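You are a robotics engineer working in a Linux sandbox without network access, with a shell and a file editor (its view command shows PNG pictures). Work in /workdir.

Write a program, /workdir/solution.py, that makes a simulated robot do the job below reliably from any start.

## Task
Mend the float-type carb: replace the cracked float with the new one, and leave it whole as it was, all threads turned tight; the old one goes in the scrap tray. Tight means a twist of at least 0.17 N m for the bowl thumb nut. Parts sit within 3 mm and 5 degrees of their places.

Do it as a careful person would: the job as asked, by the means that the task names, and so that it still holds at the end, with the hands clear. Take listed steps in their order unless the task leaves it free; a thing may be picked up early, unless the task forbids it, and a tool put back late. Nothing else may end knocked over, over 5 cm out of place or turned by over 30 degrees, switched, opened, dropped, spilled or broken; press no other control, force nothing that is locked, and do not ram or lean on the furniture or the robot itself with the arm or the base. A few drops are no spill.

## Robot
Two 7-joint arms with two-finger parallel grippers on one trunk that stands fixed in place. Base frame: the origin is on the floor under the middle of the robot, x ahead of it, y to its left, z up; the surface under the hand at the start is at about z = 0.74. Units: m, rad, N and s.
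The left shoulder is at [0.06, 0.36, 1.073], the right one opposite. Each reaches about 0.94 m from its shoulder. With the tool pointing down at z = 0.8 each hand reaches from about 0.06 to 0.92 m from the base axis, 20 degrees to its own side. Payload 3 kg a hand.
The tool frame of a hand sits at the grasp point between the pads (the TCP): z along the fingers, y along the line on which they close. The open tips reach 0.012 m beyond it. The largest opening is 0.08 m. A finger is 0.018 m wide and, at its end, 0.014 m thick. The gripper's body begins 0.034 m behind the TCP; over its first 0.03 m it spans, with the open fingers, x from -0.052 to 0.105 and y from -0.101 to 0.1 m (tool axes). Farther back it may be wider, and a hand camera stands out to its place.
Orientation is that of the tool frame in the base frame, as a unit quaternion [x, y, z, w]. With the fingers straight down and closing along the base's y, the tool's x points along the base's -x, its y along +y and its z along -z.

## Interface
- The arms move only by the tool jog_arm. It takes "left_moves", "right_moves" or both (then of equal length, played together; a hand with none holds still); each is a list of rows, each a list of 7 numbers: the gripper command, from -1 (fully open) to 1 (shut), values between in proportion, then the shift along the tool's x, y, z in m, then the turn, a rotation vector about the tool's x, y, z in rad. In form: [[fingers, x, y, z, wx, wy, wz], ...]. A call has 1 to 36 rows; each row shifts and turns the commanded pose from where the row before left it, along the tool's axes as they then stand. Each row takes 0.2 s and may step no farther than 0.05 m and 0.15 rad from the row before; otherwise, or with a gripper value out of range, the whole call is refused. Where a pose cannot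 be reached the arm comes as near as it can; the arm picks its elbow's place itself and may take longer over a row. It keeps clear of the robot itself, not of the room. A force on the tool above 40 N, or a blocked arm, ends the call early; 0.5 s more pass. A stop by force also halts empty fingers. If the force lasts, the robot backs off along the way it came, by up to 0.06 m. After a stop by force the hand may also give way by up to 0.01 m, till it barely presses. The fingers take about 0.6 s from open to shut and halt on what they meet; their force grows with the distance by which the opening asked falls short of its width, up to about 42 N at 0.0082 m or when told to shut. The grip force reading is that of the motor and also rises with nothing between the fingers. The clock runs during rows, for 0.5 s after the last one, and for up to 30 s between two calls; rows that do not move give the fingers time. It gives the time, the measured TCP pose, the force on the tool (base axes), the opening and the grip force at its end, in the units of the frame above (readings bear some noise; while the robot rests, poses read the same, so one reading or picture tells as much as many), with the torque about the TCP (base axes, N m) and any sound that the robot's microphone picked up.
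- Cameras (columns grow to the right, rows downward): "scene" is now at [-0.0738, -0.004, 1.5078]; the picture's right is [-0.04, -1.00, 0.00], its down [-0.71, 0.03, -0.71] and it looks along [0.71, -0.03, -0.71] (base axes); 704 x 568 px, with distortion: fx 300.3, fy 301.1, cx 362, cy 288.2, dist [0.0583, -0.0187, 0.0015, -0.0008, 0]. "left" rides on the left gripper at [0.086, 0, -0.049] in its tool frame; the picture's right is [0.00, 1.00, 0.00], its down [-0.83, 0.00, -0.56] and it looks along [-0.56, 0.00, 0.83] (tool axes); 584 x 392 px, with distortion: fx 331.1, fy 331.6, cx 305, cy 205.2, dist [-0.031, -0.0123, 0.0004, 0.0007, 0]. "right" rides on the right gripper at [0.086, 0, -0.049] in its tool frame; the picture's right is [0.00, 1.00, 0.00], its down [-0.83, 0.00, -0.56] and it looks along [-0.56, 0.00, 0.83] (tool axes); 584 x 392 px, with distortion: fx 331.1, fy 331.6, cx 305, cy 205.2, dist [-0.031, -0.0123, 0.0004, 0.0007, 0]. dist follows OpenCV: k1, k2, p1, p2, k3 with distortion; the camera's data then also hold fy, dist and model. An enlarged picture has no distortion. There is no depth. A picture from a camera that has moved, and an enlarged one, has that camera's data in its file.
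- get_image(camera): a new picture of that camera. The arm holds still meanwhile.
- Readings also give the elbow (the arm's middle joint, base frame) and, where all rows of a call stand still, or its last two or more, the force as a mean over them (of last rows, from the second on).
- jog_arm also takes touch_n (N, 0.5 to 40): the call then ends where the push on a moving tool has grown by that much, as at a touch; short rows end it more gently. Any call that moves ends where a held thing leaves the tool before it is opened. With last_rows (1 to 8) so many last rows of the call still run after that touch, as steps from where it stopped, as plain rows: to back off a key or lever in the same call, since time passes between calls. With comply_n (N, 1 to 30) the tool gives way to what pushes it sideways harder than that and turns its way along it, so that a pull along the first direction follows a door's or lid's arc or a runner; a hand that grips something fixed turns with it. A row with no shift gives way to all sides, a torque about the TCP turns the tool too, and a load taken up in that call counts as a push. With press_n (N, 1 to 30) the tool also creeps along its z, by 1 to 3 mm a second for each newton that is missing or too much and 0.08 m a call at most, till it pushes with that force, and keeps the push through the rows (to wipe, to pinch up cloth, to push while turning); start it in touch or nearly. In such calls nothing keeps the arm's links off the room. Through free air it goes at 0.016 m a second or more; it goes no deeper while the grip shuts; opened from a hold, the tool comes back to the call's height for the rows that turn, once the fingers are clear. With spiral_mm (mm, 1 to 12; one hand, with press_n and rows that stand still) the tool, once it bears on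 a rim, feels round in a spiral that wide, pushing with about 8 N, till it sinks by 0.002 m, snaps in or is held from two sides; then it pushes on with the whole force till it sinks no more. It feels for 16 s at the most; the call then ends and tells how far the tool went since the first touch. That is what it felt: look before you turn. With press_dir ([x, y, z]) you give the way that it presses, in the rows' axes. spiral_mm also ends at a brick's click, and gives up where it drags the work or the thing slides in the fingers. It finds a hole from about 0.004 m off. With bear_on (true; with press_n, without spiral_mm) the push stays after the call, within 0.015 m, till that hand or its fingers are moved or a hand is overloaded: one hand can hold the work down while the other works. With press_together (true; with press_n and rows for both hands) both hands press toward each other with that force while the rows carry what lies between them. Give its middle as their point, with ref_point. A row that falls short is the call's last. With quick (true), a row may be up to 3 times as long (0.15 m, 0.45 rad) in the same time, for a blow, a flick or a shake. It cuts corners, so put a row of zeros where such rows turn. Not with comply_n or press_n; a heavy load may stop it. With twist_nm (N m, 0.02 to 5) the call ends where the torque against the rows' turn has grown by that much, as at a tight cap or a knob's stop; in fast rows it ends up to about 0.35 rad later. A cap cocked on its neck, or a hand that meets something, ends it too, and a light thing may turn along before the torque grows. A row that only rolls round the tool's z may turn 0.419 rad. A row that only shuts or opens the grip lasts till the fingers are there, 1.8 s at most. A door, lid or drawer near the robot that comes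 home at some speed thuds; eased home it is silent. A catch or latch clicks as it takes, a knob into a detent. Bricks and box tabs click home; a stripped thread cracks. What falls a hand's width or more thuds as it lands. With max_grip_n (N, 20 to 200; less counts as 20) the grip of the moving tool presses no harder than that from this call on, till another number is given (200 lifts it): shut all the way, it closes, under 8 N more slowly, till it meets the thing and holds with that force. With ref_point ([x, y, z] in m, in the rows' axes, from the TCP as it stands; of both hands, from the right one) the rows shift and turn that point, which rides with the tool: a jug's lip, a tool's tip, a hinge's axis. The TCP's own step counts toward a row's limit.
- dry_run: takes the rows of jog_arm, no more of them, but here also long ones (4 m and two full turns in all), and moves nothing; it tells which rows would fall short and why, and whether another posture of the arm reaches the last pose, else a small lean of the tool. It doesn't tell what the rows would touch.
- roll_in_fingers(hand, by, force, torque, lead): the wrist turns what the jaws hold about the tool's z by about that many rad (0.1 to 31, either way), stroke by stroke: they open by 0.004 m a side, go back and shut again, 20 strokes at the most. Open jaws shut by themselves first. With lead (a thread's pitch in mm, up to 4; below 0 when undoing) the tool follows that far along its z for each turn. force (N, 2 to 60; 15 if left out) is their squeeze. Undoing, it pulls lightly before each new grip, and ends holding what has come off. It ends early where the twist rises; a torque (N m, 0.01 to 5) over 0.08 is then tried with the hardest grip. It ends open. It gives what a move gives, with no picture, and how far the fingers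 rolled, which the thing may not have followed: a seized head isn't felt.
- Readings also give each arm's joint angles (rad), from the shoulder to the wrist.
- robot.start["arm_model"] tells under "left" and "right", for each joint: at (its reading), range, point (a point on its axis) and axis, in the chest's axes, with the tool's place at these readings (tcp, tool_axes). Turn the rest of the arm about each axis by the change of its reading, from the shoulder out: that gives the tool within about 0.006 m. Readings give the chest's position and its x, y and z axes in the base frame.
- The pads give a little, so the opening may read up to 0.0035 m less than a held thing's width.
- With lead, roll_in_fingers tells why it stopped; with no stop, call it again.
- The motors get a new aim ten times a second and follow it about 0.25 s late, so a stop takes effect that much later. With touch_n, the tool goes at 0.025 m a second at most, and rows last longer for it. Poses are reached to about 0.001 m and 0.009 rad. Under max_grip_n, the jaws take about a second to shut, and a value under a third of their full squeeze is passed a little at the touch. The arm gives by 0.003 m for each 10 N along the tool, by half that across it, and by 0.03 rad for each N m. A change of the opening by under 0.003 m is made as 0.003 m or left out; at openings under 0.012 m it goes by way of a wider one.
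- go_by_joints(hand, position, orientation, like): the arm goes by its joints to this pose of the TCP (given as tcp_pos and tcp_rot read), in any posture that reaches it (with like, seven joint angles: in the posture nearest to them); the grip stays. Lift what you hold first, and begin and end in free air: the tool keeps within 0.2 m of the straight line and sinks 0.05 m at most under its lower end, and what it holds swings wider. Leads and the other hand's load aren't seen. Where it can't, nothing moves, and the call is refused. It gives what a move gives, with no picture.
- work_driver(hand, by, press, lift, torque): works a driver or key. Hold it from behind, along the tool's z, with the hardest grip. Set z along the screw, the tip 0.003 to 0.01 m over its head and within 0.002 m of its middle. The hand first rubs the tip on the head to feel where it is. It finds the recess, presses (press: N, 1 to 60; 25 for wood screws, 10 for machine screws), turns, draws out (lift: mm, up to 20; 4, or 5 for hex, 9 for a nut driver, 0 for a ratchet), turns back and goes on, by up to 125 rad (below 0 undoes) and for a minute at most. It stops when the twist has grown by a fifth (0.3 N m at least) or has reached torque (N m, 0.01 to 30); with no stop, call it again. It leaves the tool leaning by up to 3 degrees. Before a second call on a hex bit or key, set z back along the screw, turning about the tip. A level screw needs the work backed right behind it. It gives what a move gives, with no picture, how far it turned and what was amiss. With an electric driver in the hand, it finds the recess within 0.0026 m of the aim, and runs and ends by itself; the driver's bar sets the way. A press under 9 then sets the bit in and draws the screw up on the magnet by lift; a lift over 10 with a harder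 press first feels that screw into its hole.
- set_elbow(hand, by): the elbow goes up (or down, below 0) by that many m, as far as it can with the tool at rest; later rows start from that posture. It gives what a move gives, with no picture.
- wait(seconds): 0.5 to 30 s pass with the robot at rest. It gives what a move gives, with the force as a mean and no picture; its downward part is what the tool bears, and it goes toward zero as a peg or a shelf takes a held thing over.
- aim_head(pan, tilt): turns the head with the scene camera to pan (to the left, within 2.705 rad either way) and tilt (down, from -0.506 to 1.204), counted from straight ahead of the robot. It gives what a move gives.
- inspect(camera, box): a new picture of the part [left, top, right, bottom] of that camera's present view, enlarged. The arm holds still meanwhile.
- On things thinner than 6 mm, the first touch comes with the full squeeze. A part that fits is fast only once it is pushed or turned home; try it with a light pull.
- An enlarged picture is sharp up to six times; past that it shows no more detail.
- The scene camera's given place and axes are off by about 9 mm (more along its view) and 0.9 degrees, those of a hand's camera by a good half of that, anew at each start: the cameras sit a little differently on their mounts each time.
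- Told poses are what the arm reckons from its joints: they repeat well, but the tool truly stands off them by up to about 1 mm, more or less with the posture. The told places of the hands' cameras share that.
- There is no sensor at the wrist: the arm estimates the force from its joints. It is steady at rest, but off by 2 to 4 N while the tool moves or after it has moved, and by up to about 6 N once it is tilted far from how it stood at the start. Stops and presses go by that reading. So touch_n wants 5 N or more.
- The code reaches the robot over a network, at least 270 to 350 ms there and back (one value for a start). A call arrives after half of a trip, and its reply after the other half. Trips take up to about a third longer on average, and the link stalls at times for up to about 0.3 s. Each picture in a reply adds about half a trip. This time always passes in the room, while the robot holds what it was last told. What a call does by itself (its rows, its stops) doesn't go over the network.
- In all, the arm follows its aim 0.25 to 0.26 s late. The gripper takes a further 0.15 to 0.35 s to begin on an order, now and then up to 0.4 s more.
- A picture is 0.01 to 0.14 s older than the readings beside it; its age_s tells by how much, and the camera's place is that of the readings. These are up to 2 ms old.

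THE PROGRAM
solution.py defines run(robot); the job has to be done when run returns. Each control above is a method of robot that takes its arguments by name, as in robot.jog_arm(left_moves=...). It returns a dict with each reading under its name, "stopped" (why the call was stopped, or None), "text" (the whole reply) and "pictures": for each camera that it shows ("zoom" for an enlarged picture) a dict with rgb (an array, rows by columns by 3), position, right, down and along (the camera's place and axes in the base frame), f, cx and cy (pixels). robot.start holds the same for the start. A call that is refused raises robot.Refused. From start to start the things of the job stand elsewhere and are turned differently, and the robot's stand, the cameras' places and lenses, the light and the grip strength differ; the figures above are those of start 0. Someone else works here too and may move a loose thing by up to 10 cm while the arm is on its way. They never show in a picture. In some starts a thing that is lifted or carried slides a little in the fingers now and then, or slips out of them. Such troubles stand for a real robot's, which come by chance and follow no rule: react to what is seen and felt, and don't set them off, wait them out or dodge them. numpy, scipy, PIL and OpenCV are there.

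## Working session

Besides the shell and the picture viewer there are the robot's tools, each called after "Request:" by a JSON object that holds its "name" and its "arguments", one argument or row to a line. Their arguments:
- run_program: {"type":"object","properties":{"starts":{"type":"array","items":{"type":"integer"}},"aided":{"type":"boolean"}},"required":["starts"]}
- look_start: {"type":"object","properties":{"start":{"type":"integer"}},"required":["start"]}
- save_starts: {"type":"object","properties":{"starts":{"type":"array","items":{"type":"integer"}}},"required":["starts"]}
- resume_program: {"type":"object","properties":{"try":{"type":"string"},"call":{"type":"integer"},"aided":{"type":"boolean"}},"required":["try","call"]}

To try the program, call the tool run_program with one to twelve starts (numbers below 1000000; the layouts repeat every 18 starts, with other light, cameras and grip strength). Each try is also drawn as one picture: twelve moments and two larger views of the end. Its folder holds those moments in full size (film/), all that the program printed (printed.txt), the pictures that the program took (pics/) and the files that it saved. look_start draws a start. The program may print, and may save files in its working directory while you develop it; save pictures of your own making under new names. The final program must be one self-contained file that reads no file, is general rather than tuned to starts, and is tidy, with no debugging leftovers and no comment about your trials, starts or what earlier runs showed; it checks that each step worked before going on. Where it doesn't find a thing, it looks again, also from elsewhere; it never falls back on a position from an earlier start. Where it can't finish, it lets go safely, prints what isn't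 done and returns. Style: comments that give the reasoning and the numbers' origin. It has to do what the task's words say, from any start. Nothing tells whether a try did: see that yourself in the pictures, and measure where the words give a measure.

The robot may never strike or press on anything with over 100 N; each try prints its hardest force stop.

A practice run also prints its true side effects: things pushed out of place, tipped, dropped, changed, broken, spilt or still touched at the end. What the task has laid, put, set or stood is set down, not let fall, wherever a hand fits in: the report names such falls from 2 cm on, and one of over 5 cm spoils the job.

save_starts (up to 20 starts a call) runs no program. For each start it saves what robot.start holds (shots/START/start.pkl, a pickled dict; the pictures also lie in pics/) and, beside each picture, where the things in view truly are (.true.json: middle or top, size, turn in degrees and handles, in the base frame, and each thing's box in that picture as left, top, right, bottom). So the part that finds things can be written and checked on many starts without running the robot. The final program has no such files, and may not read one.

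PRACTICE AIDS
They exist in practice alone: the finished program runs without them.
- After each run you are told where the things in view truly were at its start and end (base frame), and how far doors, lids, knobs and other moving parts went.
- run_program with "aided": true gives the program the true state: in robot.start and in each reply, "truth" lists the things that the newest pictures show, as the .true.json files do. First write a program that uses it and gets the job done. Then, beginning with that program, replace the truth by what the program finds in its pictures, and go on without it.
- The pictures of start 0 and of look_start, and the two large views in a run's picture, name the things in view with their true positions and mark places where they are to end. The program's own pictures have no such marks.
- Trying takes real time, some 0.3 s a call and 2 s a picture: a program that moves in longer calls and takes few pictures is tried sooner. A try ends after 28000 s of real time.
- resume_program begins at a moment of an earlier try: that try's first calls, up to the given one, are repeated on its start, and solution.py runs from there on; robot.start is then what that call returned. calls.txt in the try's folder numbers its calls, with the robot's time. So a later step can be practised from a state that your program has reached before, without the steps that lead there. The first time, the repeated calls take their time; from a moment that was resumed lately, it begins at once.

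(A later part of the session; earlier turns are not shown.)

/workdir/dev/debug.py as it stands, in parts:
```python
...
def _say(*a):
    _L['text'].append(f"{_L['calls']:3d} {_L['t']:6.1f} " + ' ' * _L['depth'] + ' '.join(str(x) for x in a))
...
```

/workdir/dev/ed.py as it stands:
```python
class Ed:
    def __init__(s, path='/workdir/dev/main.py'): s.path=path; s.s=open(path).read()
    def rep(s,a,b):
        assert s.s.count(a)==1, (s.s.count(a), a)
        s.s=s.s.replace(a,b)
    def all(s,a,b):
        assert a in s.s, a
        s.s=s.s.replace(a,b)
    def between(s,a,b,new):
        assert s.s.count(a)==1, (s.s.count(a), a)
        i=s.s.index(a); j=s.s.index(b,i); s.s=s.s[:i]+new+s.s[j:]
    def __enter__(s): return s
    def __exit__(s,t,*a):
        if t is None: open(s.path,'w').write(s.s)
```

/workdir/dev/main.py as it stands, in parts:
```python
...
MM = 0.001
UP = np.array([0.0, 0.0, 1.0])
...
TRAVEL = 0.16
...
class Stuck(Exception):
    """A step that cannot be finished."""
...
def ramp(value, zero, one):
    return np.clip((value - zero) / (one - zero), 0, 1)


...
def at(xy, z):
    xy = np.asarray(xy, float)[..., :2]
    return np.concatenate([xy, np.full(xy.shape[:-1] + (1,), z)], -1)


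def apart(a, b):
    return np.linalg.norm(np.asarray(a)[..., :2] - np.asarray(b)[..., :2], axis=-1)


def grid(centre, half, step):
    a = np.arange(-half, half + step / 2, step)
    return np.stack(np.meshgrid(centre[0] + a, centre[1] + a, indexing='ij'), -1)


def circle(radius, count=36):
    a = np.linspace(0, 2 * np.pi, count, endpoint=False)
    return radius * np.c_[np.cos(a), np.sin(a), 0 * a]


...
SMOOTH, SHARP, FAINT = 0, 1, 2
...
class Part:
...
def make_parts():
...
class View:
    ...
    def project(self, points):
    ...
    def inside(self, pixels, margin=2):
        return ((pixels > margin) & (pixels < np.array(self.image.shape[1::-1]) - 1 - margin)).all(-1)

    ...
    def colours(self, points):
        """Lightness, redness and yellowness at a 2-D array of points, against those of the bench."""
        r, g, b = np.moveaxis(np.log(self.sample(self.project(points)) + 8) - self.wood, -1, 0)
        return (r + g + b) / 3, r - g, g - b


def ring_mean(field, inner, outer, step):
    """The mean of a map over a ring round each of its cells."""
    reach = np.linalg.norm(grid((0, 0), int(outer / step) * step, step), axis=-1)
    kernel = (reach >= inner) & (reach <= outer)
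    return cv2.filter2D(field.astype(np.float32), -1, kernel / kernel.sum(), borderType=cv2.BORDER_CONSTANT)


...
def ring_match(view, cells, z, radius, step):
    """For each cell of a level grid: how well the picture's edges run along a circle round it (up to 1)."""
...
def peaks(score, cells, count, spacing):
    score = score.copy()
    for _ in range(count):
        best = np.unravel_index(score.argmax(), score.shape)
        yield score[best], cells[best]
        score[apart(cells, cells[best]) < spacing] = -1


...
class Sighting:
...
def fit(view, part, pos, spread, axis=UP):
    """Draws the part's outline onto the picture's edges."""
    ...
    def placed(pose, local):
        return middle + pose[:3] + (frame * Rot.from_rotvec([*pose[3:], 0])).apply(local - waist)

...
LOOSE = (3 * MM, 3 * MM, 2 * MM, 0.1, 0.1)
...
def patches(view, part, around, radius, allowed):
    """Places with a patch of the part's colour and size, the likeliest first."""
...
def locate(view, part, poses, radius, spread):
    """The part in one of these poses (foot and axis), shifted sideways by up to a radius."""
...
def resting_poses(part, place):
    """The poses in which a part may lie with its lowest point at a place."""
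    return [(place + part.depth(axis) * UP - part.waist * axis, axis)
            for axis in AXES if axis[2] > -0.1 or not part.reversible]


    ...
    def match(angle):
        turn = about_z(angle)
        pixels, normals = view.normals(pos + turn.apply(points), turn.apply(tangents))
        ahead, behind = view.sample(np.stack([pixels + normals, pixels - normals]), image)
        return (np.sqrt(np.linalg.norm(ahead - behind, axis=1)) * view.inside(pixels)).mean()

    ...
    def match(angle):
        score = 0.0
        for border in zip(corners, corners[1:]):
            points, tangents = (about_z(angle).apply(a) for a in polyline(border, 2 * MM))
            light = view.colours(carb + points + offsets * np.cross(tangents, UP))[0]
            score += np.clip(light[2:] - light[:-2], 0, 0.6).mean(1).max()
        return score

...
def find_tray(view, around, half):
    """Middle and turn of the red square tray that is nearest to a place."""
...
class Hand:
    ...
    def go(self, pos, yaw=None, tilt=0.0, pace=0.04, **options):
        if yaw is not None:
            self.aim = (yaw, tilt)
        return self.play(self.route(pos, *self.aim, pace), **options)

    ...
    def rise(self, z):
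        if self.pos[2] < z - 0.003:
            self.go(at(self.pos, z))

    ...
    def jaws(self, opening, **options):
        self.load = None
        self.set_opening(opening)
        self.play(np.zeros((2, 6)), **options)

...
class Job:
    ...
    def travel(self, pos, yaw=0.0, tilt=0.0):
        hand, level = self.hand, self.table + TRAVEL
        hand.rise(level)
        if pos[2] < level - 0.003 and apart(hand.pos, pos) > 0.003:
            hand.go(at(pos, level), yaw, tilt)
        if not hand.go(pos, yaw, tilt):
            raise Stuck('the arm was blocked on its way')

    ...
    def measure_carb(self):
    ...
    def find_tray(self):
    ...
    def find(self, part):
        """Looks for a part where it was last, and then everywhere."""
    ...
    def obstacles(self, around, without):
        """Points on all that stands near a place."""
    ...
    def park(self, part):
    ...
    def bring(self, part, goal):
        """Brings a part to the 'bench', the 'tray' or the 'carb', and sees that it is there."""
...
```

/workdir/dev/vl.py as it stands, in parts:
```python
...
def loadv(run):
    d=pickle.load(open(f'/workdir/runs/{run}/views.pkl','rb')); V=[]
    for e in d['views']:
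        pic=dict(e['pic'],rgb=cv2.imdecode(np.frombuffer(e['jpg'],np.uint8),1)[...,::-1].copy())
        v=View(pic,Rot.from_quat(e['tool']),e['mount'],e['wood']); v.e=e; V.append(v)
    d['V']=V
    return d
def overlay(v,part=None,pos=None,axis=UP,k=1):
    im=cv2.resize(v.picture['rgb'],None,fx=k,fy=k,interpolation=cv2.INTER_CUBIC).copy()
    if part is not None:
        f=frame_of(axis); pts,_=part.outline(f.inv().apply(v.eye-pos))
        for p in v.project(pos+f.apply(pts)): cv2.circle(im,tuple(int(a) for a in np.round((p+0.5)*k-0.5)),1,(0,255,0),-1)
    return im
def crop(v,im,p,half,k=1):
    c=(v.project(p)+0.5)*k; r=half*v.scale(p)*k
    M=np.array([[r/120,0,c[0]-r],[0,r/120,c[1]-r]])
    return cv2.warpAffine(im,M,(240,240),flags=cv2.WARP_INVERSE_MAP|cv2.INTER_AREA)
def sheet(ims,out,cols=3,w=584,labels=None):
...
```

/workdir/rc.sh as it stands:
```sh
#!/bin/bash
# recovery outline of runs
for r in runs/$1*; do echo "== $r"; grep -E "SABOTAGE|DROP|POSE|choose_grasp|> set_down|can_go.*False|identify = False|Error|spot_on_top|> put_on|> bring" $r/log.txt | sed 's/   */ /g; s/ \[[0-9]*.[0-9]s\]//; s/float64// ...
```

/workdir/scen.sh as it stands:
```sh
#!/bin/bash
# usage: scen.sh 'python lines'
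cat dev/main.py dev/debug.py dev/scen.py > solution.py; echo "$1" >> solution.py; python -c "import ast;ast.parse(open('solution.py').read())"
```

```bash
cd /workdir; ./rc.sh 027 'SAB|DROP|POSE|False|Error|top' 170
```

```text
== runs/027_start3
35 POSE new float [ 0.6752 -0.0091 0.7501] -> [ 0.6752 -0.0091 0.7497] [0. 0. 1.] TRUE [0.676, -0.009] z[0.74, 0.759] yaw-5.0 tilt0
118 SABOTAGE float bowl [ 0.5694 -0.0389 0.8572] 1.3
127 POSE float bowl [ 0.6626 -0.0914 0.7668] -> [ 0.6626 -0.0914 0.7669] [-0.99 0.13 0. ] TRUE [0.661, -0.091] z[0.735, 0.799] yaw83.0 tilt90
135 SABOTAGE cracked float [0.57 0.092 0.8597] 1.3
144 < identify = False 
149 < identify = False 
154 < identify = False 
159 < identify = False 
164 < identify = False 
169 < identify = False 
174 < identify = False 
179 < identify = False 
184 < identify = False 
191 POSE cracked float [ 0.966 -0.4911 0.7637] -> [ 0.966 -0.4911 0.7637] [ 0.62 -0. 0.78] 
== runs/027_start4
35 POSE new float [0.7468 0.0976 0.7518] -> [0.7468 0.0976 0.7504] [0. 0. 1.] TRUE [0.748, 0.096] z[0.74, 0.759] yaw-28.0 tilt0
118 SABOTAGE float bowl [0.4947 0.0512 0.8452] 1.3
128 < identify = False 
135 < identify = False 
140 POSE float bowl [0.5672 0.0465 0.7624] -> [0.5672 0.0465 0.7624] [0. 0. 1.] TRUE [0.568, 0.045] z[0.74, 0.778] yaw-92.0 tilt180
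148 SABOTAGE cracked float [ 0.5015 -0.0325 0.8357] 1.2
156 < identify = False 
161 < identify = False 
166 < identify = False 
171 < identify = False 
176 < identify = False 
182 POSE cracked float [ 0.4985 -0.0322 0.7583] -> [ 0.4985 -0.0322 0.7609] [0.93 0.36 0. ] TRUE [0.5, -0.034] z[0.739, 0.779] yaw-69.0 tilt90
183 < choose_grasp cracked float False = (right,0.3735,-0.5) TRUE [0.5, -0.034] z[0.739, 0.779] yaw-69.0 tilt90
204 POSE cracked float [ 0.4803 -0.0836 0.7499] -> [ 0.4803 -0.0836 0.7504] [0. 0. 1.] TRUE [0.481, -0.085] z[0.74, 0.759] yaw-136.0 tilt180
204 < choose_grasp cracked float False = (right,0,0) TRUE [0.481, -0.085] z[0.74, 0.759] yaw-136.0 tilt180
289 SABOTAGE new float [0.482 0.0829 0.8353] 1.3
298 POSE new float [0.469 0.0162 0.7602] -> [0.469 0.0162 0.7609] [1. 0.08 0. ] TRUE [0.469, 0.015] z[0.733, 0.786] yaw95.0 tilt90
320 POSE new float [ 0.48 -0.0833 0.75 ] -> [ 0.48 -0.0833 0.7504] [0. 0. 1.] TRUE [0.48, -0.084] z[0.74, 0.759] yaw16.0 tilt180
346 POSE float bowl [0.5669 0.0462 0.763 ] -> [0.5669 0.0462 0.763 ] [0. 0. 1.] TRUE [0.568, 0.045] z[0.74, 0.778] yaw-92.0 tilt180
360 < identify = False 
365 POSE float bowl [0.5678 0.0464 0.7617] -> [0.5678 0.0464 0.7617] [0. 0. 1.] TRUE [0.568, 0.045] z[0.74, 0.778] yaw-92.0 tilt180
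399 POSE float bowl [0.4829 0.1063 0.7612] -> [0.4829 0.1063 0.7612] [0. 0. 1.] TRUE [0.483, 0.105] z[0.74, 0.778] yaw-51.0 tilt180
440 POSE float bowl [0.4998 0.1144 0.7616] -> [0.4998 0.1144 0.7616] [0. 0. 1.] TRUE [0.5, 0.113] z[0.74, 0.778] yaw-51.0 tilt180
474 POSE float bowl [0.5073 0.1143 0.7616] -> [0.5073 0.1143 0.7616] [0. 0. 1.] TRUE [0.508, 0.113] z[0.74, 0.778] yaw-51.0 tilt180
512 < identify = False 
517 POSE float bowl [0.4995 0.1141 0.7623] -> [0.4995 0.1141 0.7623] [0. 0. 1.] TRUE [0.5, 0.113] z[0.74, 0.778] yaw-52.0 tilt180
558 < identify = False 
563 POSE float bowl [0.4994 0.1144 0.7618] -> [0.4994 0.1144 0.7618] [0. 0. 1.] TRUE [0.5, 0.113] z[0.74, 0.778] yaw-27.0 tilt180
599 POSE float bowl [0.4975 0.1138 0.7633] -> [0.4975 0.1138 0.7633] [0. 0. 1.] 
636 POSE float bowl [0.4845 0.1061 0.7607] -> [0.4845 0.1061 0.757 ] [0. 0. 1.] 
643 POSE float bowl [0.4834 0.106 0.763 ] -> [0.4834 0.106 0.763 ] [0. 0. 1.] 
676 POSE float bowl [0.5071 0.1136 0.7632] -> [0.5071 0.1136 0.7632] [0. 0. 1.] TRUE [0.508, 0.112] z[0.74, 0.779] yaw-25.0 tilt180
711 < identify = False 
716 POSE float bowl [0.4836 0.1064 0.7621] -> [0.4836 0.1064 0.7621] [0. 0. 1.] TRUE [0.484, 0.105] z[0.74, 0.778] yaw-1.0 tilt180
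753 POSE float bowl [0.4837 0.1056 0.7627] -> [0.4837 0.1056 0.7627] [0. 0. 1.] TRUE [0.484, 0.104] z[0.74, 0.778] yaw40.0 tilt180
779 DROP float bowl between [0.5007 0.1139 0.9012] [0.5006 0.1141 0.8553]
785 POSE float bowl [0.5004 0.1146 0.7615] -> [0.5004 0.1146 0.7615] [0. 0. 1.] TRUE [0.501, 0.114] z[0.74, 0.778] yaw0.0 tilt180
820 POSE float bowl [0.507 0.1136 0.763 ] -> [0.507 0.1136 0.763 ] [0. 0. 1.] 
852 POSE float bowl [0.4994 0.1135 0.763 ] -> [0.4994 0.1135 0.763 ] [0. 0. 1.] TRUE [0.5, 0.112] z[0.74, 0.778] yaw-68.0 tilt180
862 POSE float bowl [0.4994 0.1138 0.7626] -> [0.4994 0.1138 0.7626] [0. 0. 1.] TRUE [0.5, 0.112] z[0.74, 0.778] yaw-68.0 tilt180
876 < identify = False 
881 POSE float bowl [0.5005 0.1137 0.7609] -> [0.5005 0.1137 0.757 ] [0. 0. 1.] TRUE [0.5, 0.112] z[0.74, 0.778] yaw-68.0 tilt180
892 < identify = False 
897 POSE float bowl [0.5002 0.1135 0.7612] -> [0.5002 0.1135 0.7612] [0. 0. 1.] TRUE [0.5, 0.112] z[0.74, 0.778] yaw-68.0 tilt180
932 POSE float bowl [0.4835 0.1055 0.7627] -> [0.4835 0.1055 0.7627] [0. 0. 1.] TRUE [0.484, 0.104] z[0.74, 0.779] yaw179.0 tilt180
== runs/027_start5
35 POSE new float [0.7398 0.1152 0.7501] -> [0.7398 0.1152 0.7502] [0. 0. 1.] TRUE [0.74, 0.115] z[0.74, 0.759] yaw-72.0 tilt0
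118 SABOTAGE float bowl [ 0.4799 -0.1049 0.8532] 1.3
128 < identify = False 
135 < identify = False 
140 POSE float bowl [ 0.5602 -0.107 0.762 ] -> [ 0.5602 -0.107 0.762 ] [0. 0. 1.] TRUE [0.56, -0.107] z[0.74, 0.778] yaw-91.0 tilt180
148 SABOTAGE cracked float [ 0.5658 -0.0546 0.837 ] 1.3
156 POSE cracked float [ 0.5925 -0.0454 0.7506] -> [ 0.5925 -0.0454 0.7502] [0. 0. 1.] TRUE [0.593, -0.046] z[0.74, 0.759] yaw-117.0 tilt180
157 < choose_grasp cracked float False = (right,2.094,0.7) TRUE [0.593, -0.046] z[0.74, 0.759] yaw-117.0 tilt180
181 < choose_grasp cracked float False = (right,0,0) TRUE [0.45, -0.001] z[0.74, 0.759] yaw123.0 tilt180
241 SABOTAGE new float [ 0.5261 -0.0845 0.8347] 1.2
249 POSE new float [ 0.5111 -0.019 0.7501] -> [ 0.5111 -0.019 0.7502] [0. 0. 1.] TRUE [0.511, -0.02] z[0.74, 0.759] yaw-41.0 tilt0
262 POSE new float [ 0.5938 -0.0397 0.75 ] -> [ 0.5938 -0.0397 0.7502] [0. 0. 1.] TRUE [0.594, -0.04] z[0.74, 0.759] yaw-43.0 tilt0
265 < can_go [ 0.5935 -0.0397 0.7635] -1.222 -0.5 = False
266 < can_go [ 0.5935 -0.0397 0.7635] -1.396 -0.5 = False
317 POSE float bowl [ 0.5599 -0.1069 0.7624] -> [ 0.5599 -0.1069 0.7624] [0. 0. 1.] TRUE [0.56, -0.107] z[0.74, 0.778] yaw-91.0 tilt180
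350 POSE float bowl [0.4426 0.0008 0.7612] -> [0.4426 0.0008 0.7612] [0. 0. 1.] TRUE [0.442, 0.0] z[0.74, 0.778] yaw-56.0 tilt180
385 POSE float bowl [0.4416 0.0003 0.7616] -> [0.4416 0.0003 0.7616] [0. 0. 1.] TRUE [0.441, 0.0] z[0.74, 0.779] yaw-53.0 tilt180
423 < identify = False 
428 POSE float bowl [ 0.4411 -0.0005 0.7625] -> [ 0.4411 -0.0005 0.7625] [0. 0. 1.] TRUE [0.442, -0.001] z[0.74, 0.778] yaw-26.0 tilt180
464 POSE float bowl [ 0.4415 -0.0005 0.7626] -> [ 0.4415 -0.0005 0.7626] [0. 0. 1.] TRUE [0.442, -0.001] z[0.74, 0.778] yaw-51.0 tilt180
502 < identify = False 
507 POSE float bowl [0.4406 0.0008 0.762 ] -> [0.4406 0.0008 0.762 ] [0. 0. 1.] TRUE [0.441, 0.001] z[0.74, 0.778] yaw0.0 tilt180
540 POSE float bowl [ 0.4404 -0.0002 0.7622] -> [ 0.4404 -0.0002 0.7622] [0. 0. 1.] TRUE [0.441, 0.0] z[0.74, 0.778] yaw-41.0 tilt180
571 POSE float bowl [0.4997 0.0285 0.7623] -> [0.4997 0.0285 0.7623] [0. 0. 1.] 
581 POSE float bowl [0.4999 0.0287 0.7623] -> [0.4999 0.0287 0.7623] [0. 0. 1.] 
591 POSE float bowl [0.4997 0.0282 0.7621] -> [0.4997 0.0282 0.7621] [0. 0. 1.] 
630 < identify = False 
635 POSE float bowl [ 0.4414 -0.0001 0.7624] -> [ 0.4414 -0.0001 0.7624] [0. 0. 1.] 
645 POSE float bowl [0.4419 0.0001 0.762 ] -> [0.4419 0.0001 0.762 ] [0. 0. 1.] 
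679 POSE float bowl [0.4417 0.0003 0.7618] -> [0.4417 0.0003 0.7618] [0. 0. 1.] TRUE [0.442, 0.0] z[0.74, 0.778] yaw92.0 tilt180
716 POSE float bowl [0.4413 0.0002 0.762 ] -> [0.4413 0.0002 0.762 ] [0. 0. 1.] 
726 POSE float bowl [0.4415 0.0003 0.7625] -> [0.4415 0.0003 0.7625] [0. 0. 1.] 
736 POSE float bowl [0.4413 0.0003 0.7619] -> [0.4413 0.0003 0.7619] [0. 0. 1.] 
771 POSE float bowl [0.5001 0.0285 0.7625] -> [0.5001 0.0285 0.7625] [0. 0. 1.] TRUE [0.5, 0.028] z[0.74, 0.778] yaw108.0 tilt180
808 < identify = False 
813 POSE float bowl [0.4417 0.0005 0.763 ] -> [0.4417 0.0005 0.763 ] [0. 0. 1.] 
823 POSE float bowl [0.4419 0.0004 0.7624] -> [0.4419 0.0004 0.7624] [0. 0. 1.] 
866 < identify = False 
871 POSE float bowl [0.5959 0.0429 0.7629] -> [0.5959 0.0429 0.7629] [0. 0. 1.] TRUE [0.596, 0.045] z[0.74, 0.778] yaw153.0 tilt180
== runs/027_start7
35 POSE new float [0.4899 0.0556 0.7497] -> [0.4899 0.0556 0.7501] [0. 0. 1.] TRUE [0.489, 0.056] z[0.74, 0.759] yaw130.0 tilt0
118 SABOTAGE float bowl [ 0.4795 -0.0875 0.8429] 1.2
128 < identify = False 
135 < identify = False 
143 < identify = False 
150 < identify = False 
157 < identify = False 
162 POSE float bowl [ 0.534 -0.1078 0.768 ] -> [ 0.534 -0.1078 0.7648] [-0.03 -0.34 0.94] TRUE [0.534, -0.107] z[0.736, 0.794] yaw-100.0 tilt158
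170 SABOTAGE cracked float [ 0.525 -0.0589 0.831 ] 1.2
178 < identify = False 
183 < identify = False 
188 < identify = False 
193 < identify = False 
198 < identify = False 
203 < identify = False 
208 < identify = False 
213 < identify = False 
218 < identify = False 
227 < identify = False 
227 > spot_on_top cracked float 0.094
229 < identify = False 
229 < spot_on_top = False 
229 > spot_on_top cracked float 0.081
231 < identify = False 
231 < spot_on_top = False 
231 > spot_on_top cracked float 0.06
233 < identify = False 
233 < spot_on_top = False 
```

```bash
cd /workdir; grep -hE "STOP" runs/027_start5/log.txt runs/027_start7/log.txt | grep -vE "touch_n|press_n|twist_nm" | sed 's/   */ /g' | cut -c1-220; cd dev; cat > t28.py <<'E'
from vl import *
bowl=make_parts()[2]
ims=[];lab=[]
for run,lo,hi in (('027_start4',118,141),('027_start5',118,141),('027_start7',118,163)):
    d=loadv(run); n=0
    for i,v in enumerate(d['V']):
        t=v.e['truth'].get('float bowl')
        if not (lo<v.e['call']<=hi and t and 'dist' not in v.picture): continue
        c=np.array(t['centre'])
        if not v.inside(v.project(c),100): continue
        u=[u for u in v.e['uses'] if u[0]=='locate'][-1][2]
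        print(run,i,v.e['call'],u and (u['axis'].round(2),round(u['edges'],2),round(u['colour'],2)))
        n+=1
        if n<=5: ims.append(crop(v,overlay(v,bowl if u else None,u and u['pos'],u['axis'] if u else UP),c,0.04)); lab.append(f'{run[-1]}:{i}')
sheet(ims,'/workdir/pics/s.png',5,240,lab)
E
python t28.py
```

```text
148 278.4 . r 11 [ 0.5722 -0.0546 0.8442] y-0.26 ax-0.914,0.245 F [0.7, -0.5, -6.9] Tz -0.21 w 0.0389 STOP in row 11 (right hand): the force on the tool passed its limit at 40 N (the readin
242 450.5 . r 2 [ 0.526 -0.0836 0.834 ] y-0.23 ax-0.906,0.207 F [-1.2, 2.6, -4.2] Tz -0.02 w 0.0791 STOP in row 1 (right hand): the force on the tool passed its limit at 40 N (the reading
170 306.1 . r 10 [ 0.5276 -0.0576 0.8333] y0.13 ax-0.911,-0.119 F [-0.8, 1.8, -6.3] Tz 0.25 w 0.0389 STOP in row 10 (right hand): the force on the tool passed its limit at 57 N (the readin
027_start4 22 124 (array([-0.03,  0.01, -1.  ]), np.float64(0.62), np.float64(1.0))
027_start4 23 126 (array([0.06, 0.04, 1.  ]), np.float64(0.67), np.float64(0.99))
027_start4 24 128 (array([ 0.05, -0.04,  1.  ]), np.float64(0.72), np.float64(0.96))
027_start4 26 131 (array([-0.  ,  0.03, -1.  ]), np.float64(0.6), np.float64(1.0))
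027_start4 27 133 (array([0.05, 0.01, 1.  ]), np.float64(0.65), np.float64(1.0))
027_start4 28 135 (array([ 0.04, -0.03,  1.  ]), np.float64(0.72), np.float64(0.97))
027_start4 30 138 (array([ 0.04, -0.01,  1.  ]), np.float64(0.64), np.float64(1.0))
027_start4 31 140 (array([ 0.04, -0.03,  1.  ]), np.float64(0.72), np.float64(0.97))
027_start5 22 124 (array([-0.03,  0.01, -1.  ]), np.float64(0.67), np.float64(1.0))
027_start5 23 126 (array([0.03, 0.03, 1.  ]), np.float64(0.71), np.float64(0.99))
027_start5 24 128 (array([ 0.04, -0.03,  1.  ]), np.float64(0.73), np.float64(0.98))
027_start5 26 131 (array([-0.03,  0.02, -1.  ]), np.float64(0.65), np.float64(1.0))
027_start5 27 133 (array([0.03, 0.03, 1.  ]), np.float64(0.7), np.float64(0.97))
027_start5 28 135 (array([ 0.04, -0.03,  1.  ]), np.float64(0.73), np.float64(0.97))
027_start5 30 138 (array([ 0.05, -0.01,  1.  ]), np.float64(0.69), np.float64(1.0))
027_start5 31 140 (array([0.03, 0.03, 1.  ]), np.float64(0.7), np.float64(0.97))
027_start7 22 124 (array([-0.06, -0.36,  0.93]), np.float64(0.68), np.float64(1.0))
027_start7 23 126 (array([ 0.54,  0.33, -0.77]), np.float64(0.53), np.float64(1.0))
027_start7 24 128 (array([ 0.04,  0.35, -0.93]), np.float64(0.67), np.float64(1.0))
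027_start7 26 131 (array([ 0.09,  0.36, -0.93]), np.float64(0.64), np.float64(1.0))
027_start7 27 133 (array([ 0.54,  0.33, -0.77]), np.float64(0.53), np.float64(1.0))
027_start7 28 135 (array([-0.05, -0.35,  0.94]), np.float64(0.66), np.float64(1.0))
027_start7 30 138 (array([ 0.07,  0.31, -0.95]), np.float64(0.55), np.float64(1.0))
027_start7 32 141 (array([ 0.54,  0.33, -0.77]), np.float64(0.53), np.float64(1.0))
027_start7 33 143 (array([-0.05, -0.35,  0.93]), np.float64(0.65), np.float64(1.0))
027_start7 36 148 (array([ 0.55,  0.34, -0.76]), np.float64(0.54), np.float64(1.0))
027_start7 37 150 (array([-0.05, -0.34,  0.94]), np.float64(0.65), np.float64(1.0))
027_start7 40 155 (array([ 0.04,  0.35, -0.93]), np.float64(0.65), np.float64(1.0))
027_start7 41 157 (array([-0.62, -0.07,  0.78]), np.float64(0.52), np.float64(1.0))
027_start7 43 160 (array([ 0.02, -0.34,  0.94]), np.float64(0.7), np.float64(0.78))
027_start7 44 162 (array([-0.08, -0.34,  0.94]), np.float64(0.64), np.float64(0.99))
```

View /workdir/pics/s.png

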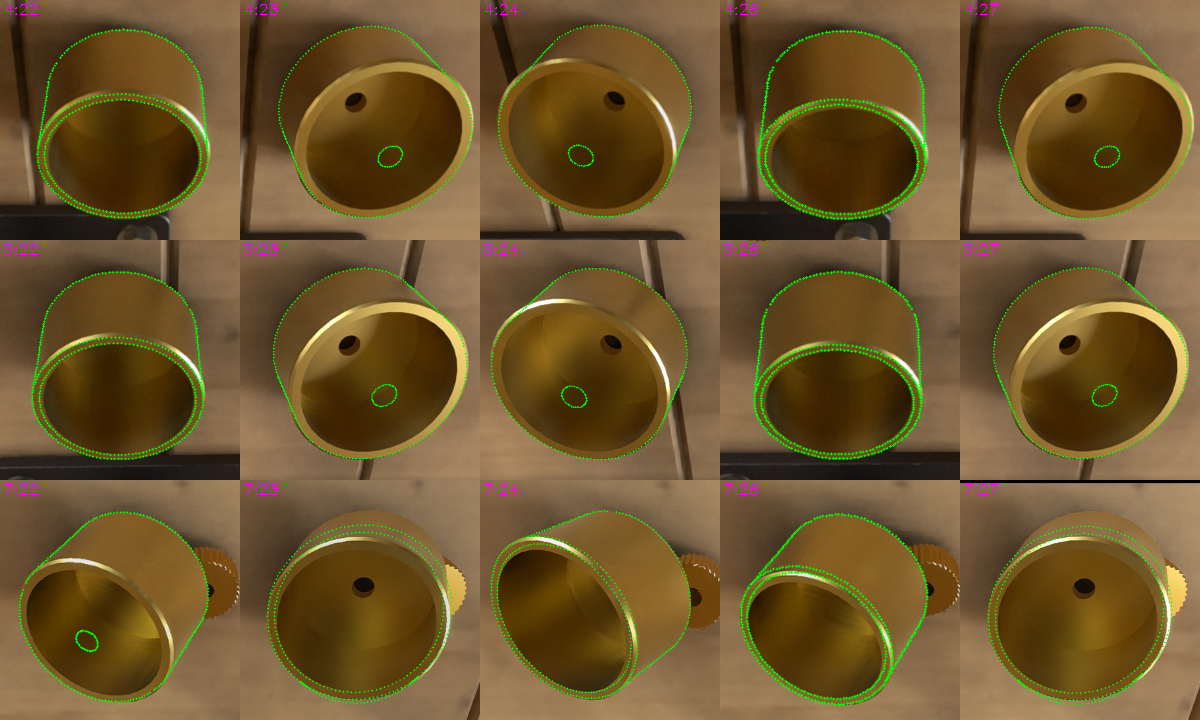

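```bash
cd /workdir/dev; python - <<'E'
from ed import Ed
with Ed() as e:
    e.rep('''    edges: float
    colour: float
''','''    edges: float
    hole: float
    colour: float
''')
    e.rep('''    edges = (trust * close * parallel).sum() / max(seen.sum(), len(seen) / 2)
    foot = placed(pose, np.zeros(3))
    return Sighting(foot, placed(pose, UP) - foot, edges, colour)''','''    match = trust * close * parallel
    edges = match.sum() / max(seen.sum(), len(seen) / 2)
    hole = match[apart(points, [0, 0]) < part.profile[-1, 0] + 0.1 * MM]
    foot = placed(pose, np.zeros(3))
    return Sighting(foot, placed(pose, UP) - foot, edges, hole.mean() if len(hole) > 30 else edges, colour)''')
    e.rep('''def best_of(sightings, least=0.55):
    return max((s for s in sightings if s.edges > least and s.colour > 0.4), key=lambda s: s.edges, default=None)''',
'''def best_of(sightings, least=0.55, hole_weight=0.0):
    return max((s for s in sightings if s.edges > least and s.colour > 0.4),
               key=lambda s: s.edges + hole_weight * (s.hole - s.edges), default=None)''')
    e.rep('''    if spread is LOOSE:
        sightings = [fit(view, part, s.pos, spread, s.axis) for s in sightings]
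    return best_of(sightings, 0.45)''','''    if spread is not LOOSE:
        return best_of(sightings, 0.45)
    sightings += [fit(view, part, s.pos + part.height * s.axis, spread, -s.axis) for s in sightings]
    return best_of((fit(view, part, s.pos, spread, s.axis) for s in sightings), 0.45, hole_weight=0.4)''')
E
cat > t29.py <<'E'
from vl import *
import main
d4=loadv('027_start4'); d5=loadv('027_start5')
S=[(d4['V'][i],np.array([0.568,0.045,0.778])) for i in (22,23,24,26,30)]+[(d5['V'][i],np.array([0.56,-0.107,0.778])) for i in (22,23,24,26,30)]
tail=[(26.7, 32.1, SMOOTH), (26.2, 33.8, SMOOTH),(25, 35, SMOOTH), (23.3, 35.5, SMOOTH), (6, 35.5, FAINT), (6, 38, FAINT),(3.7, 38, SHARP)]
def ev(head):
    b=Part('b',head+tail,((26.4, 33), (3.7, 38)), is_shiny_brass, False, 0.0529, 0.030, 0.058, 0.07)
    r=[]
    for v,p in S:
        s=fit(v,b,p,LOOSE,-UP); s=fit(v,b,s.pos,LOOSE,s.axis); r.append(s.edges)
    return np.round(r,2),np.mean(r).round(3)
for ri in (23.0,23.4,23.7,24,24.5):
    print(ri,*ev([(ri,0,SHARP),(26.7,0,SHARP)]))
for c in (0.5,0.8,1.2):
    print('chamfer',c,*ev([(23.7,0,SHARP),(26.7-c,0,SMOOTH),(26.7,c,SMOOTH)]))
    print('chamfer',c,*ev([(23.7,0,SHARP),(26.7-c,0,SHARP),(26.7,c,SMOOTH)]))
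E
python t29.py; grep -E "locate|crossing" ../runs/027_start3/log.txt | tail -4 | sed 's/   */ /g' | cut -c1-200;  awk '$1>=148 && $1<=182' ../runs/027_start4/log.txt | grep -E "locate|crossing|> spot"  | sed 's/   */ /g; s/TRUE.*//; s/(0.003.*) =/=/' | cut -c1-150
```

```text
23.0 [0.64 0.69 0.66 0.64 0.77 0.72 0.67 0.72 0.67 0.84] 0.7
23.4 [0.76 0.76 0.79 0.76 0.78 0.78 0.77 0.77 0.73 0.82] 0.772
23.7 [0.8  0.83 0.86 0.8  0.73 0.74 0.86 0.85 0.7  0.75] 0.792
24 [0.75 0.78 0.85 0.72 0.68 0.71 0.87 0.79 0.67 0.67] 0.748
24.5 [0.62 0.56 0.6  0.61 0.54 0.63 0.61 0.59 0.63 0.54] 0.594
chamfer 0.5 [0.81 0.69 0.85 0.8  0.31 0.85 0.86 0.84 0.82 0.76] 0.759
chamfer 0.5 [0.83 0.38 0.84 0.69 0.69 0.84 0.85 0.85 0.81 0.72] 0.751
chamfer 0.8 [0.74 0.35 0.77 0.74 0.3  0.8  0.83 0.79 0.78 0.75] 0.684
chamfer 0.8 [0.64 0.35 0.72 0.63 0.57 0.73 0.73 0.76 0.74 0.64] 0.65
chamfer 1.2 [0.69 0.35 0.71 0.68 0.31 0.69 0.77 0.71 0.69 0.73] 0.634
chamfer 1.2 [0.57 0.4  0.53 0.42 0.29 0.56 0.61 0.58 0.56 0.58] 0.51
188 349.0 < locate v62 cracked float <61> 0.02 (0.003,0.003,0.002) = None [0.6s]
189 349.0 < locate v63 cracked float <61> 0.02 (0.003,0.003,0.002) = S([ 0.9683 -0.4935 0.7507] ax=[ 0.57 -0. 0.82] e=0.52 c=0.84) [0.6s]
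191 356.1 < locate v64 cracked float <61> 0.012 (0.003,0.003,0.002) = S([ 0.9652 -0.4898 0.752 ] ax=[ 0.67 -0. 0.74] e=0.52 c=1.00) [0.4s]
191 356.1 crossing [ 0.966 -0.4911 0.7637] 0.2
151 284.8 > spot cracked float [ 0.5023 -0.0323 0.9009] 0
154 286.2 < locate v33 cracked float <61> 0.02 = None 
155 286.2 < locate v34 cracked float <61> 0.02 = None 
156 286.2 < locate v35 cracked float <61> 0.02 = None 
156 286.2 > spot cracked float [ 0.3823 -0.0323 1.0009] 0
159 291.6 < locate v37 cracked float <61> 0.02 = None 
160 291.6 < locate v38 cracked float <61> 0.02 = None 
161 291.6 < locate v39 cracked float <61> 0.02 = None 
161 291.6 > spot cracked float [0.5697 0.0014 1.0009] 0
164 297.3 < locate v41 cracked float <61> 0.02 = None 
165 297.3 < locate v42 cracked float <61> 0.02 = None 
166 297.3 < locate v43 cracked float <61> 0.02 = None 
166 297.3 > spot cracked float [0.6097 0.1614 1.0009] 0
169 303.0 < locate v45 cracked float <61> 0.02 = None [0.6s]
170 303.0 < locate v46 cracked float <61> 0.02 = None [0.6s]
171 303.0 < locate v47 cracked float <61> 0.02 = None [0.6s]
171 303.0 > spot cracked float [ 0.6097 -0.1586 1.0009] 0
174 309.6 < locate v49 cracked float <61> 0.02 = None [0.6s]
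175 309.6 < locate v50 cracked float <61> 0.02 = None [0.6s]
176 309.6 < locate v51 cracked float <61> 0.02 = None [0.6s]
176 309.6 > spot cracked float [0.6397 0.0014 1.0009] 3.142
179 318.8 < locate v53 cracked float <61> 0.02 = None 
180 318.8 < locate v54 cracked float <61> 0.02 = S([ 0.5083 -0.0284 0.7599] ax=[-0.93 -0.37 -0. ] e=0.82 c=0.91) 
182 323.7 < locate v55 cracked float <61> 0.012 = S([ 0.4906 -0.0363 0.76 ] ax=[0.93 0.36 0. ] e=0.75 c=0.98) 
182 323.7 crossing [ 0.4985 -0.0322 0.7583] 0.4
```

```bash
cd /workdir/dev; python - <<'E'
from ed import Ed
with Ed() as e:
    e.rep("[(24.5, 0, SHARP), (26.7, 0, SHARP)","[(23.7, 0, SHARP), (26.7, 0, SHARP)")
E
cat > t30.py <<'E'
from vl import *
old=make_parts()[3]
d=loadv('027_start4'); ims=[]
p=np.array([0.5,-0.034,0.76])
for i in (32,36,40,54):
    v=d['V'][i]; im=v.picture['rgb'].copy()
    if i<50:
        middle = v.eye + v.axes[:, 2] * (d['table'] - v.eye[2]) / v.axes[2, 2]
        for q in patches(v,old,at(middle,d['table']),0.27,lambda c: apart(c,d['carb'])>0.04): cv2.circle(im,tuple(v.project(q+0.01*UP).astype(int).tolist()),8,(0,255,0),2)
    print(i,[c.round(2) for c in v.colours((p+np.array([[0,0,0.019],[0,0.008,0.017],[0,-0.008,0.017],[0,0.035,-0.02],[0,-0.035,-0.02]]))[None])])
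    ims.append(im)
sheet(ims,'/workdir/pics/s.png',2,500)
E
python t30.py
```

```text
32 [array([[-0.49, -0.03, -0.83,  0.09, -0.34]], dtype=float32), array([[ 0.15, -0.01,  0.19, -0.02,  0.08]], dtype=float32), array([[ 0.18, -0.17,  0.26, -0.04,  0.18]], dtype=float32)]
36 [array([[-0.51, -0.11, -0.79,  0.07, -0.31]], dtype=float32), array([[ 0.15,  0.03,  0.22, -0.03,  0.07]], dtype=float32), array([[ 0.23, -0.08,  0.28, -0.01,  0.19]], dtype=float32)]
40 [array([[-0.45, -0.13, -0.74,  0.1 , -0.32]], dtype=float32), array([[ 0.13,  0.05,  0.18, -0.02,  0.1 ]], dtype=float32), array([[ 0.15, -0.11,  0.21, -0.03,  0.15]], dtype=float32)]
54 [array([[-0.45, -0.35, -0.65,  0.1 , -0.29]], dtype=float32), array([[ 0.13,  0.11,  0.12, -0.02,  0.07]], dtype=float32), array([[ 0.11,  0.15,  0.04, -0.03,  0.09]], dtype=float32)]
```

View /workdir/pics/s.png

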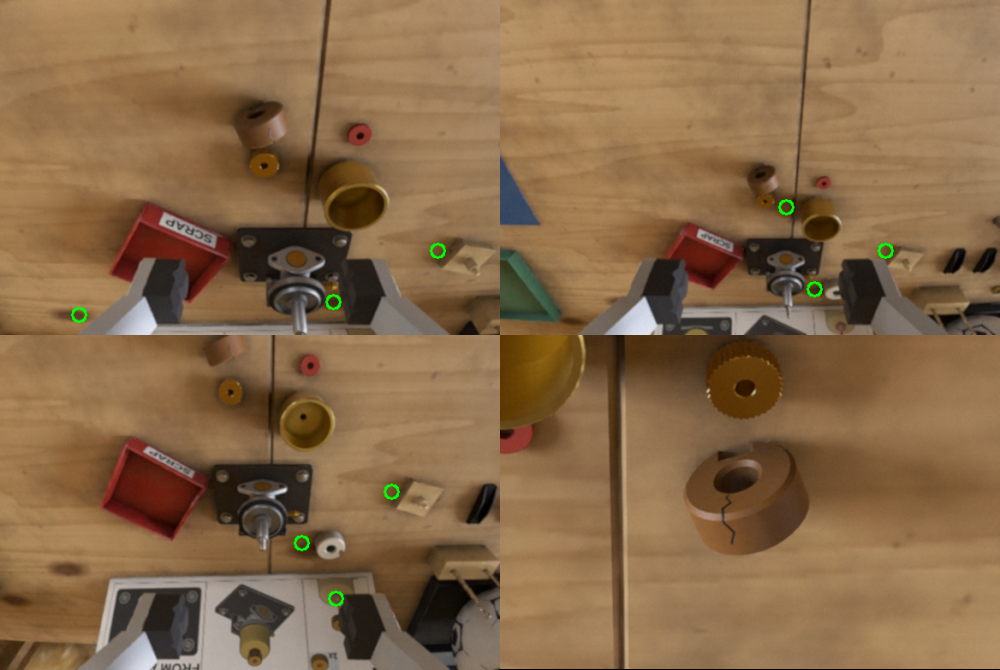

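```bash
cd /workdir/dev; cat > t31.py <<'E'
import glob
from vl import *
old=make_parts()[3]
for r in sorted(glob.glob('/workdir/runs/02[267]*/views.pkl')):
    run=r.split('/')[-2]; d=loadv(run); R=[]; SH=[]
    for i,v in enumerate(d['V']):
        t=v.e['truth'].get('cracked float')
        if v.wood is None or not t or i<10: continue
        if not any(u[0]=='fit' and u[1][0]=='cracked float' and u[2]['edges']>0.6 for u in v.e['uses']): continue
        c=np.array(t['centre']); pts=c+circle(0.014)+(0.0095*UP if t['tilt'] in (0,180) else 0)
        l,re,y=(a[0] for a in v.colours(pts[None])); R.append([np.median(l),np.median(re),np.median(y),np.percentile(2*re-y,25)])
        if 'dist' in v.picture:
            P=at(grid(d['carb']+[-0.1,0,0],0.15,0.003),d['table']); l,re,y=v.colours(P); m=(l<-0.2)&(l>-0.6)&(abs(re)<0.13)&(y>0)&(y<0.3)&v.inside(v.project(P))
            if m.sum()>50: SH.append(np.percentile((2*re-y)[m],[50,90]))
    if R: print(run[4:],' '.join(str(np.round(x,2)) for x in R[:3]),'shadow',np.round(np.mean(SH,0),2) if SH else '')
E
python t31.py
```

```text
start10 [-0.33  0.14  0.13  0.13] shadow [0.06 0.14]
start11 [-0.45  0.13  0.13  0.1 ] [-0.41  0.12  0.11  0.1 ] [-0.41  0.12  0.12  0.1 ] shadow [-0.    0.07]
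start13 [-0.43  0.17  0.15  0.17] shadow [0.12 0.17]
start14 [-0.36  0.17  0.14  0.17] shadow [0.12 0.21]
start16 [-0.31  0.13  0.16  0.09] shadow [0.02 0.06]
start17 [-0.59  0.17  0.17  0.15] shadow [0.07 0.11]
start2 [-0.49  0.15  0.2   0.07] shadow [0.06 0.12]
start21 [-0.35  0.15  0.14  0.13] [-0.37  0.14  0.15  0.11] [-0.34  0.14  0.11  0.13] shadow [0.05 0.13]
start22 [-0.62  0.19  0.22  0.12] shadow 
start24 [-0.7   0.18  0.16  0.19] shadow 
start25 [-0.47  0.15  0.18  0.1 ] shadow [0.07 0.16]
start0 [-0.47  0.15  0.17  0.1 ] shadow [0.08 0.17]
start1 [-0.43  0.14  0.18  0.07] shadow [0.05 0.16]
start2 [-0.35  0.14  0.2   0.05] shadow [0.1  0.17]
start4 [-0.35  0.05  0.04 -0.  ] [-0.51  0.12  0.15  0.06] [-0.45  0.12  0.11  0.07] shadow [0.03 0.1 ]
start5 [-0.49  0.14  0.16  0.09] [-0.46  0.14  0.16  0.09] [-0.48  0.14  0.19  0.08] shadow [0.04 0.11]
```

```bash
cd /workdir/dev; cat > t32.py <<'E'
import glob
from vl import *
import main
D=[loadv(r.split('/')[-2]) for r in sorted(glob.glob('/workdir/runs/022_start1[146]/views.pkl')+glob.glob('/workdir/runs/022_start2[124]/views.pkl')+glob.glob('/workdir/runs/027_start[45]/views.pkl'))]
def pat(view, part, around, radius, allowed, mode):
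    step = part.radius / 8
    cells = grid(around, radius, step)
    points = at(cells, around[2] + part.waist)
    pix=view.project(points); seen=view.inside(pix)
    colour = part.colour(*view.colours(points)) * seen
    score = ring_mean(colour, 0, 0.8 * part.radius, step) * allowed(cells)* (1 - ring_mean(colour, 1.4 * part.radius, 1.9 * part.radius, step)) ** 2
    if mode:
        e=np.mean([ring_match(view,cells,around[2]+part.waist,k*part.radius,step) for k in (0.8,0.9,1.0,1.1,1.2)],0)
        score=score*np.clip(e,0,1)**mode
    return [(value,at(xy, around[2])) for value, xy in peaks(score, cells, 5, 2 * part.radius)]
parts=make_parts(); N={'thumb nut':'bowl thumb nut','fibre washer':'fiber washer'}
def tight(light,red,yellow): return ramp(red,0.04,0.11)*ramp(red,0.4,0.3)*ramp(yellow-red,0.15,0.08)
for part,col in [(parts[3],is_brown),(parts[3],tight)]+[(p,p.colour) for p in (parts[0],parts[2],parts[4])]:
  part.colour=col
  for mode in (0,1):
    ranks=[];side=[];vals=[]
    for d in D:
      carb,table=d['carb'],d['table']
      for i,v in enumerate(d['V'][:70]):
        if 'dist' not in v.picture or i<10 or v.wood is None or not any(u[0]=='spot' or u[0]=='fit' for u in v.e['uses']): continue
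        t=v.e['truth'].get(N.get(part.name,part.name))
        if not t or t['foot_top_z'][0]>0.76 or not v.inside(v.project(np.array(t['centre'])),15): continue
        def unhidden(cells):
            share = (0.085 - part.height) / (v.eye[2] - table - part.height)
            return (apart(cells + share * (v.eye[:2] - cells), carb) > 0.02) & (apart(cells, carb) > 0.02)
        middle = v.eye + v.axes[:, 2] * (table - v.eye[2]) / v.axes[2, 2]
        if apart(middle,t['centre'])>0.2: continue
        P=pat(v,part,at(middle,table),0.27,unhidden,mode)
        k=next((j for j,(_,p) in enumerate(P) if apart(p,t['centre'])<max(0.012,0.8*part.radius)),5)
        ranks.append(k)
        if k<5: vals.append(P[k][0])
        if 10<t['tilt']<170: side.append(k)
    print(part.name,col.__name__,mode,np.bincount(ranks,minlength=6),'toppled',side,'min val',np.percentile(vals,[0,10]).round(3))
E
python t32.py
```

```text
cracked float is_brown 0 [25  9  3  0  1  4] toppled [5, 5, 4, 1] min val [0.434 0.542]
cracked float is_brown 1 [29  4  2  2  0  5] toppled [3, 2, 3, 1] min val [0.085 0.175]
cracked float tight 0 [33  5  2  1  1  0] toppled [1, 1, 2, 0] min val [0.179 0.607]
cracked float tight 1 [35  1  1  0  0  5] toppled [0, 0, 2, 0] min val [0.063 0.223]
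thumb nut is_shiny_brass 0 [70  1  0  0  0  0] toppled [] min val [0.573 0.849]
thumb nut is_shiny_brass 1 [71  0  0  0  0  0] toppled [] min val [0.291 0.41 ]
float bowl is_shiny_brass 0 [43  0  0  0  0  1] toppled [] min val [0.671 0.685]
float bowl is_shiny_brass 1 [29  0  0  0  0 15] toppled [] min val [0.144 0.209]
new float is_white 0 [45  4  0  0  0  4] toppled [] min val [0.478 0.914]
new float is_white 1 [49  0  0  0  0  4] toppled [] min val [0.137 0.513]
```

```bash
cd /workdir/dev; python - <<'E'
from ed import Ed
with Ed() as e:
    e.rep("return ramp(red, 0.0, 0.1) * ramp(red, 0.7, 0.5) * ramp(yellow, 0.8, 0.6)","return ramp(red, 0.03, 0.1) * ramp(red, 0.4, 0.3) * ramp(yellow - red, 0.15, 0.08)")
    e.rep("peaks(score, cells, 3, 2 * part.radius) if value > 0.2]","peaks(score, cells, 4, 2 * part.radius) if value > 0.3]")
    e.rep("if second is None or np.linalg.norm(view.eye - eye) < 0.04:","if second is None or first.edges + second.edges < 1.12 or np.linalg.norm(view.eye - eye) < 0.04:")
E
cat > t33.py <<'E'
# all-axes search against the truth, on every zoom that shows a part off the stud
import sys,glob,time
from vl import *
from multiprocessing import Pool
parts=make_parts(); N={'thumb nut':'bowl thumb nut','fibre washer':'fiber washer'}
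def one(r):
    rows=[]; rng=np.random.default_rng(0)
    run=r.split('/')[-2]; d=loadv(run); n={}
    for i,v in enumerate(d['V']):
        if 'dist' in v.picture or i<10 or v.eye[2]<0.9: continue
        for u in v.e['uses']:
            if u[0]!='locate': continue
            part=next(p for p in parts if p.name==u[1][0]); t=v.e['truth'].get(N.get(part.name,part.name))
            if not t or t['foot_top_z'][0]>0.76: continue
            c=np.array(t['centre'])
            if not v.inside(v.project(c+circle(part.radius)),5).all(): continue
            key=(part.name,t['tilt']); n[key]=n.get(key,0)+1
            if n[key]>(2 if t['tilt']==0 else 10): continue
            s=locate(v,part,resting_poses(part,at(c,d['table'])+[*rng.uniform(-.005,.005,2),0]),0.012,LOOSE)
            if s is None: print(run,i,part.name,t['tilt'],'none'); continue
            ang=np.degrees(np.arccos(s.axis[2])); err=abs(ang-t['tilt'])
            if part.reversible: err=min(err,abs(180-ang-t['tilt']))
            rows.append((key,err,s.edges,s.hole))
            if err>8: print(run,i,part.name,t['tilt'],'got',round(ang),round(s.edges,2),round(s.hole,2))
    return rows
rows=sum(Pool(2).map(one,sorted(glob.glob('/workdir/runs/022_start[12][15]/views.pkl')+glob.glob('/workdir/runs/02[67]*/views.pkl'))),[])
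for n in sorted({r[0] for r in rows}):
    a=np.array([r[1:] for r in rows if r[0]==n]); print(n,len(a),'err',np.median(a[:,0]).round(1),a[:,0].max().round(1),'emin',a[:,1].min().round(2),'hole min',a[:,2].min().round(2))
E
time python t33.py
```

```text
026_start0 13 new float 0 none
027_start7 23 float bowl 158 got 142 0.62 0.62
027_start7 32 float bowl 158 got 141 0.6 0.6
('cracked float', 0) 4 err 1.1 3.4 emin 0.49 hole min 0.71
('cracked float', 90) 4 err 0.2 0.3 emin 0.76 hole min 0.76
('cracked float', 180) 7 err 0.5 1.0 emin 0.69 hole min 0.97
('fibre washer', 0) 6 err 1.5 1.8 emin 0.88 hole min 0.97
('float bowl', 0) 7 err 0.7 0.7 emin 0.76 hole min 0.99
('float bowl', 90) 2 err 0.2 0.4 emin 0.87 hole min 0.74
('float bowl', 158) 10 err 3.4 16.6 emin 0.6 hole min 0.6
('float bowl', 180) 20 err 1.0 1.2 emin 0.73 hole min 0.73
('new float', 0) 19 err 0.3 0.8 emin 0.67 hole min 0.94
('new float', 90) 3 err 0.2 0.2 emin 0.86 hole min 0.86
('new float', 180) 4 err 0.3 0.9 emin 0.88 hole min 0.98
('thumb nut', 0) 10 err 0.5 1.0 emin 0.63 hole min 0.88
('thumb nut', 90) 8 err 0.4 1.4 emin 0.61 hole min 0.67
('thumb nut', 180) 7 err 1.4 2.6 emin 0.56 hole min 0.96
real	0m36.257s
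user	0m58.017s
sys	0m1.545s
```

```bash
cd /workdir; cat > dev/scen.py <<'E'


# ================= practice scenario: the hand lets parts fall on purpose =================
class _Enough(Exception): pass
_put_on = Job.put_on
def _scenario(off, plan, seed):
    """plan: (part's attribute, number of drops, sampler(rng) -> (offset from the carb, tilt))"""
    state = {}
    def put_on(self, part):
        if state['left'] == 0:
            _say('RECOVERED', part.name); self.park(part); raise _Enough
        state['left'] -= 1
        offset, tilt = state['sampler'](state['rng']); hand = self.hand; pos = self.carb + offset
        self.travel(at(pos, self.table + TRAVEL), 0.0)
        hand.go(pos, state['rng'].uniform(-0.6, 0.3) * hand.side, tilt, touch_n=15) if tilt == 0 else hand.go(pos, state['rng'].uniform(-0.6, 0.3) * hand.side, tilt)
        _say('SABOTAGE', part.name, offset, tilt)
        hand.jaws(0.07); hand.rise(self.table + TRAVEL); hand.go(hand.pos, 0.0)
        state['dropped'] = True
        raise Stuck('sabotage')
    def run(self):
        state['rng'] = np.random.default_rng([int(abs(self.robot.start['left_tcp_pos'][0]) * 1e4), seed])
        self.measure_carb(); self.find_tray(); self.find(self.new); self.obstacles(self.carb + [-0.14, 0, 0], None)
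        for name in off: self.bring(getattr(self, name), 'bench')
        for name, count, sampler in plan:
            part = getattr(self, name); state.update(left=count, sampler=sampler)
            while True:
                state['dropped'] = False
                try: self.bring(part, 'carb')
                except _Enough: break
                except Stuck as e:
                    if not state['dropped']: _say('STUCK', e); print('STUCK', e); self.hand.jaws(0.07); self.hand.rise(self.table + TRAVEL); break
                    part.pos, part.axis, part.disturbed = at(self.hand.pos, self.table), UP, True
                else:
                    _say('ON SEAT'); self.bring(part, 'bench')
    Job.put_on, Job.run = put_on, run
def _near(rng):
    a, r = rng.uniform(-1.5, 1.5), rng.uniform(0.0, 0.06)
    return np.array([-r * np.cos(a), r * np.sin(a), 0.16]), 0.0
def _flip(rng):
    return np.array([rng.uniform(-0.25, -0.2), rng.uniform(-0.05, 0.05), rng.uniform(0.11, 0.13)]), 1.1
E
./scen.sh "_scenario(('nut','washer'), [('washer',4,_near),('nut',4,_near)], 1)"
```

```text
(no output)
```

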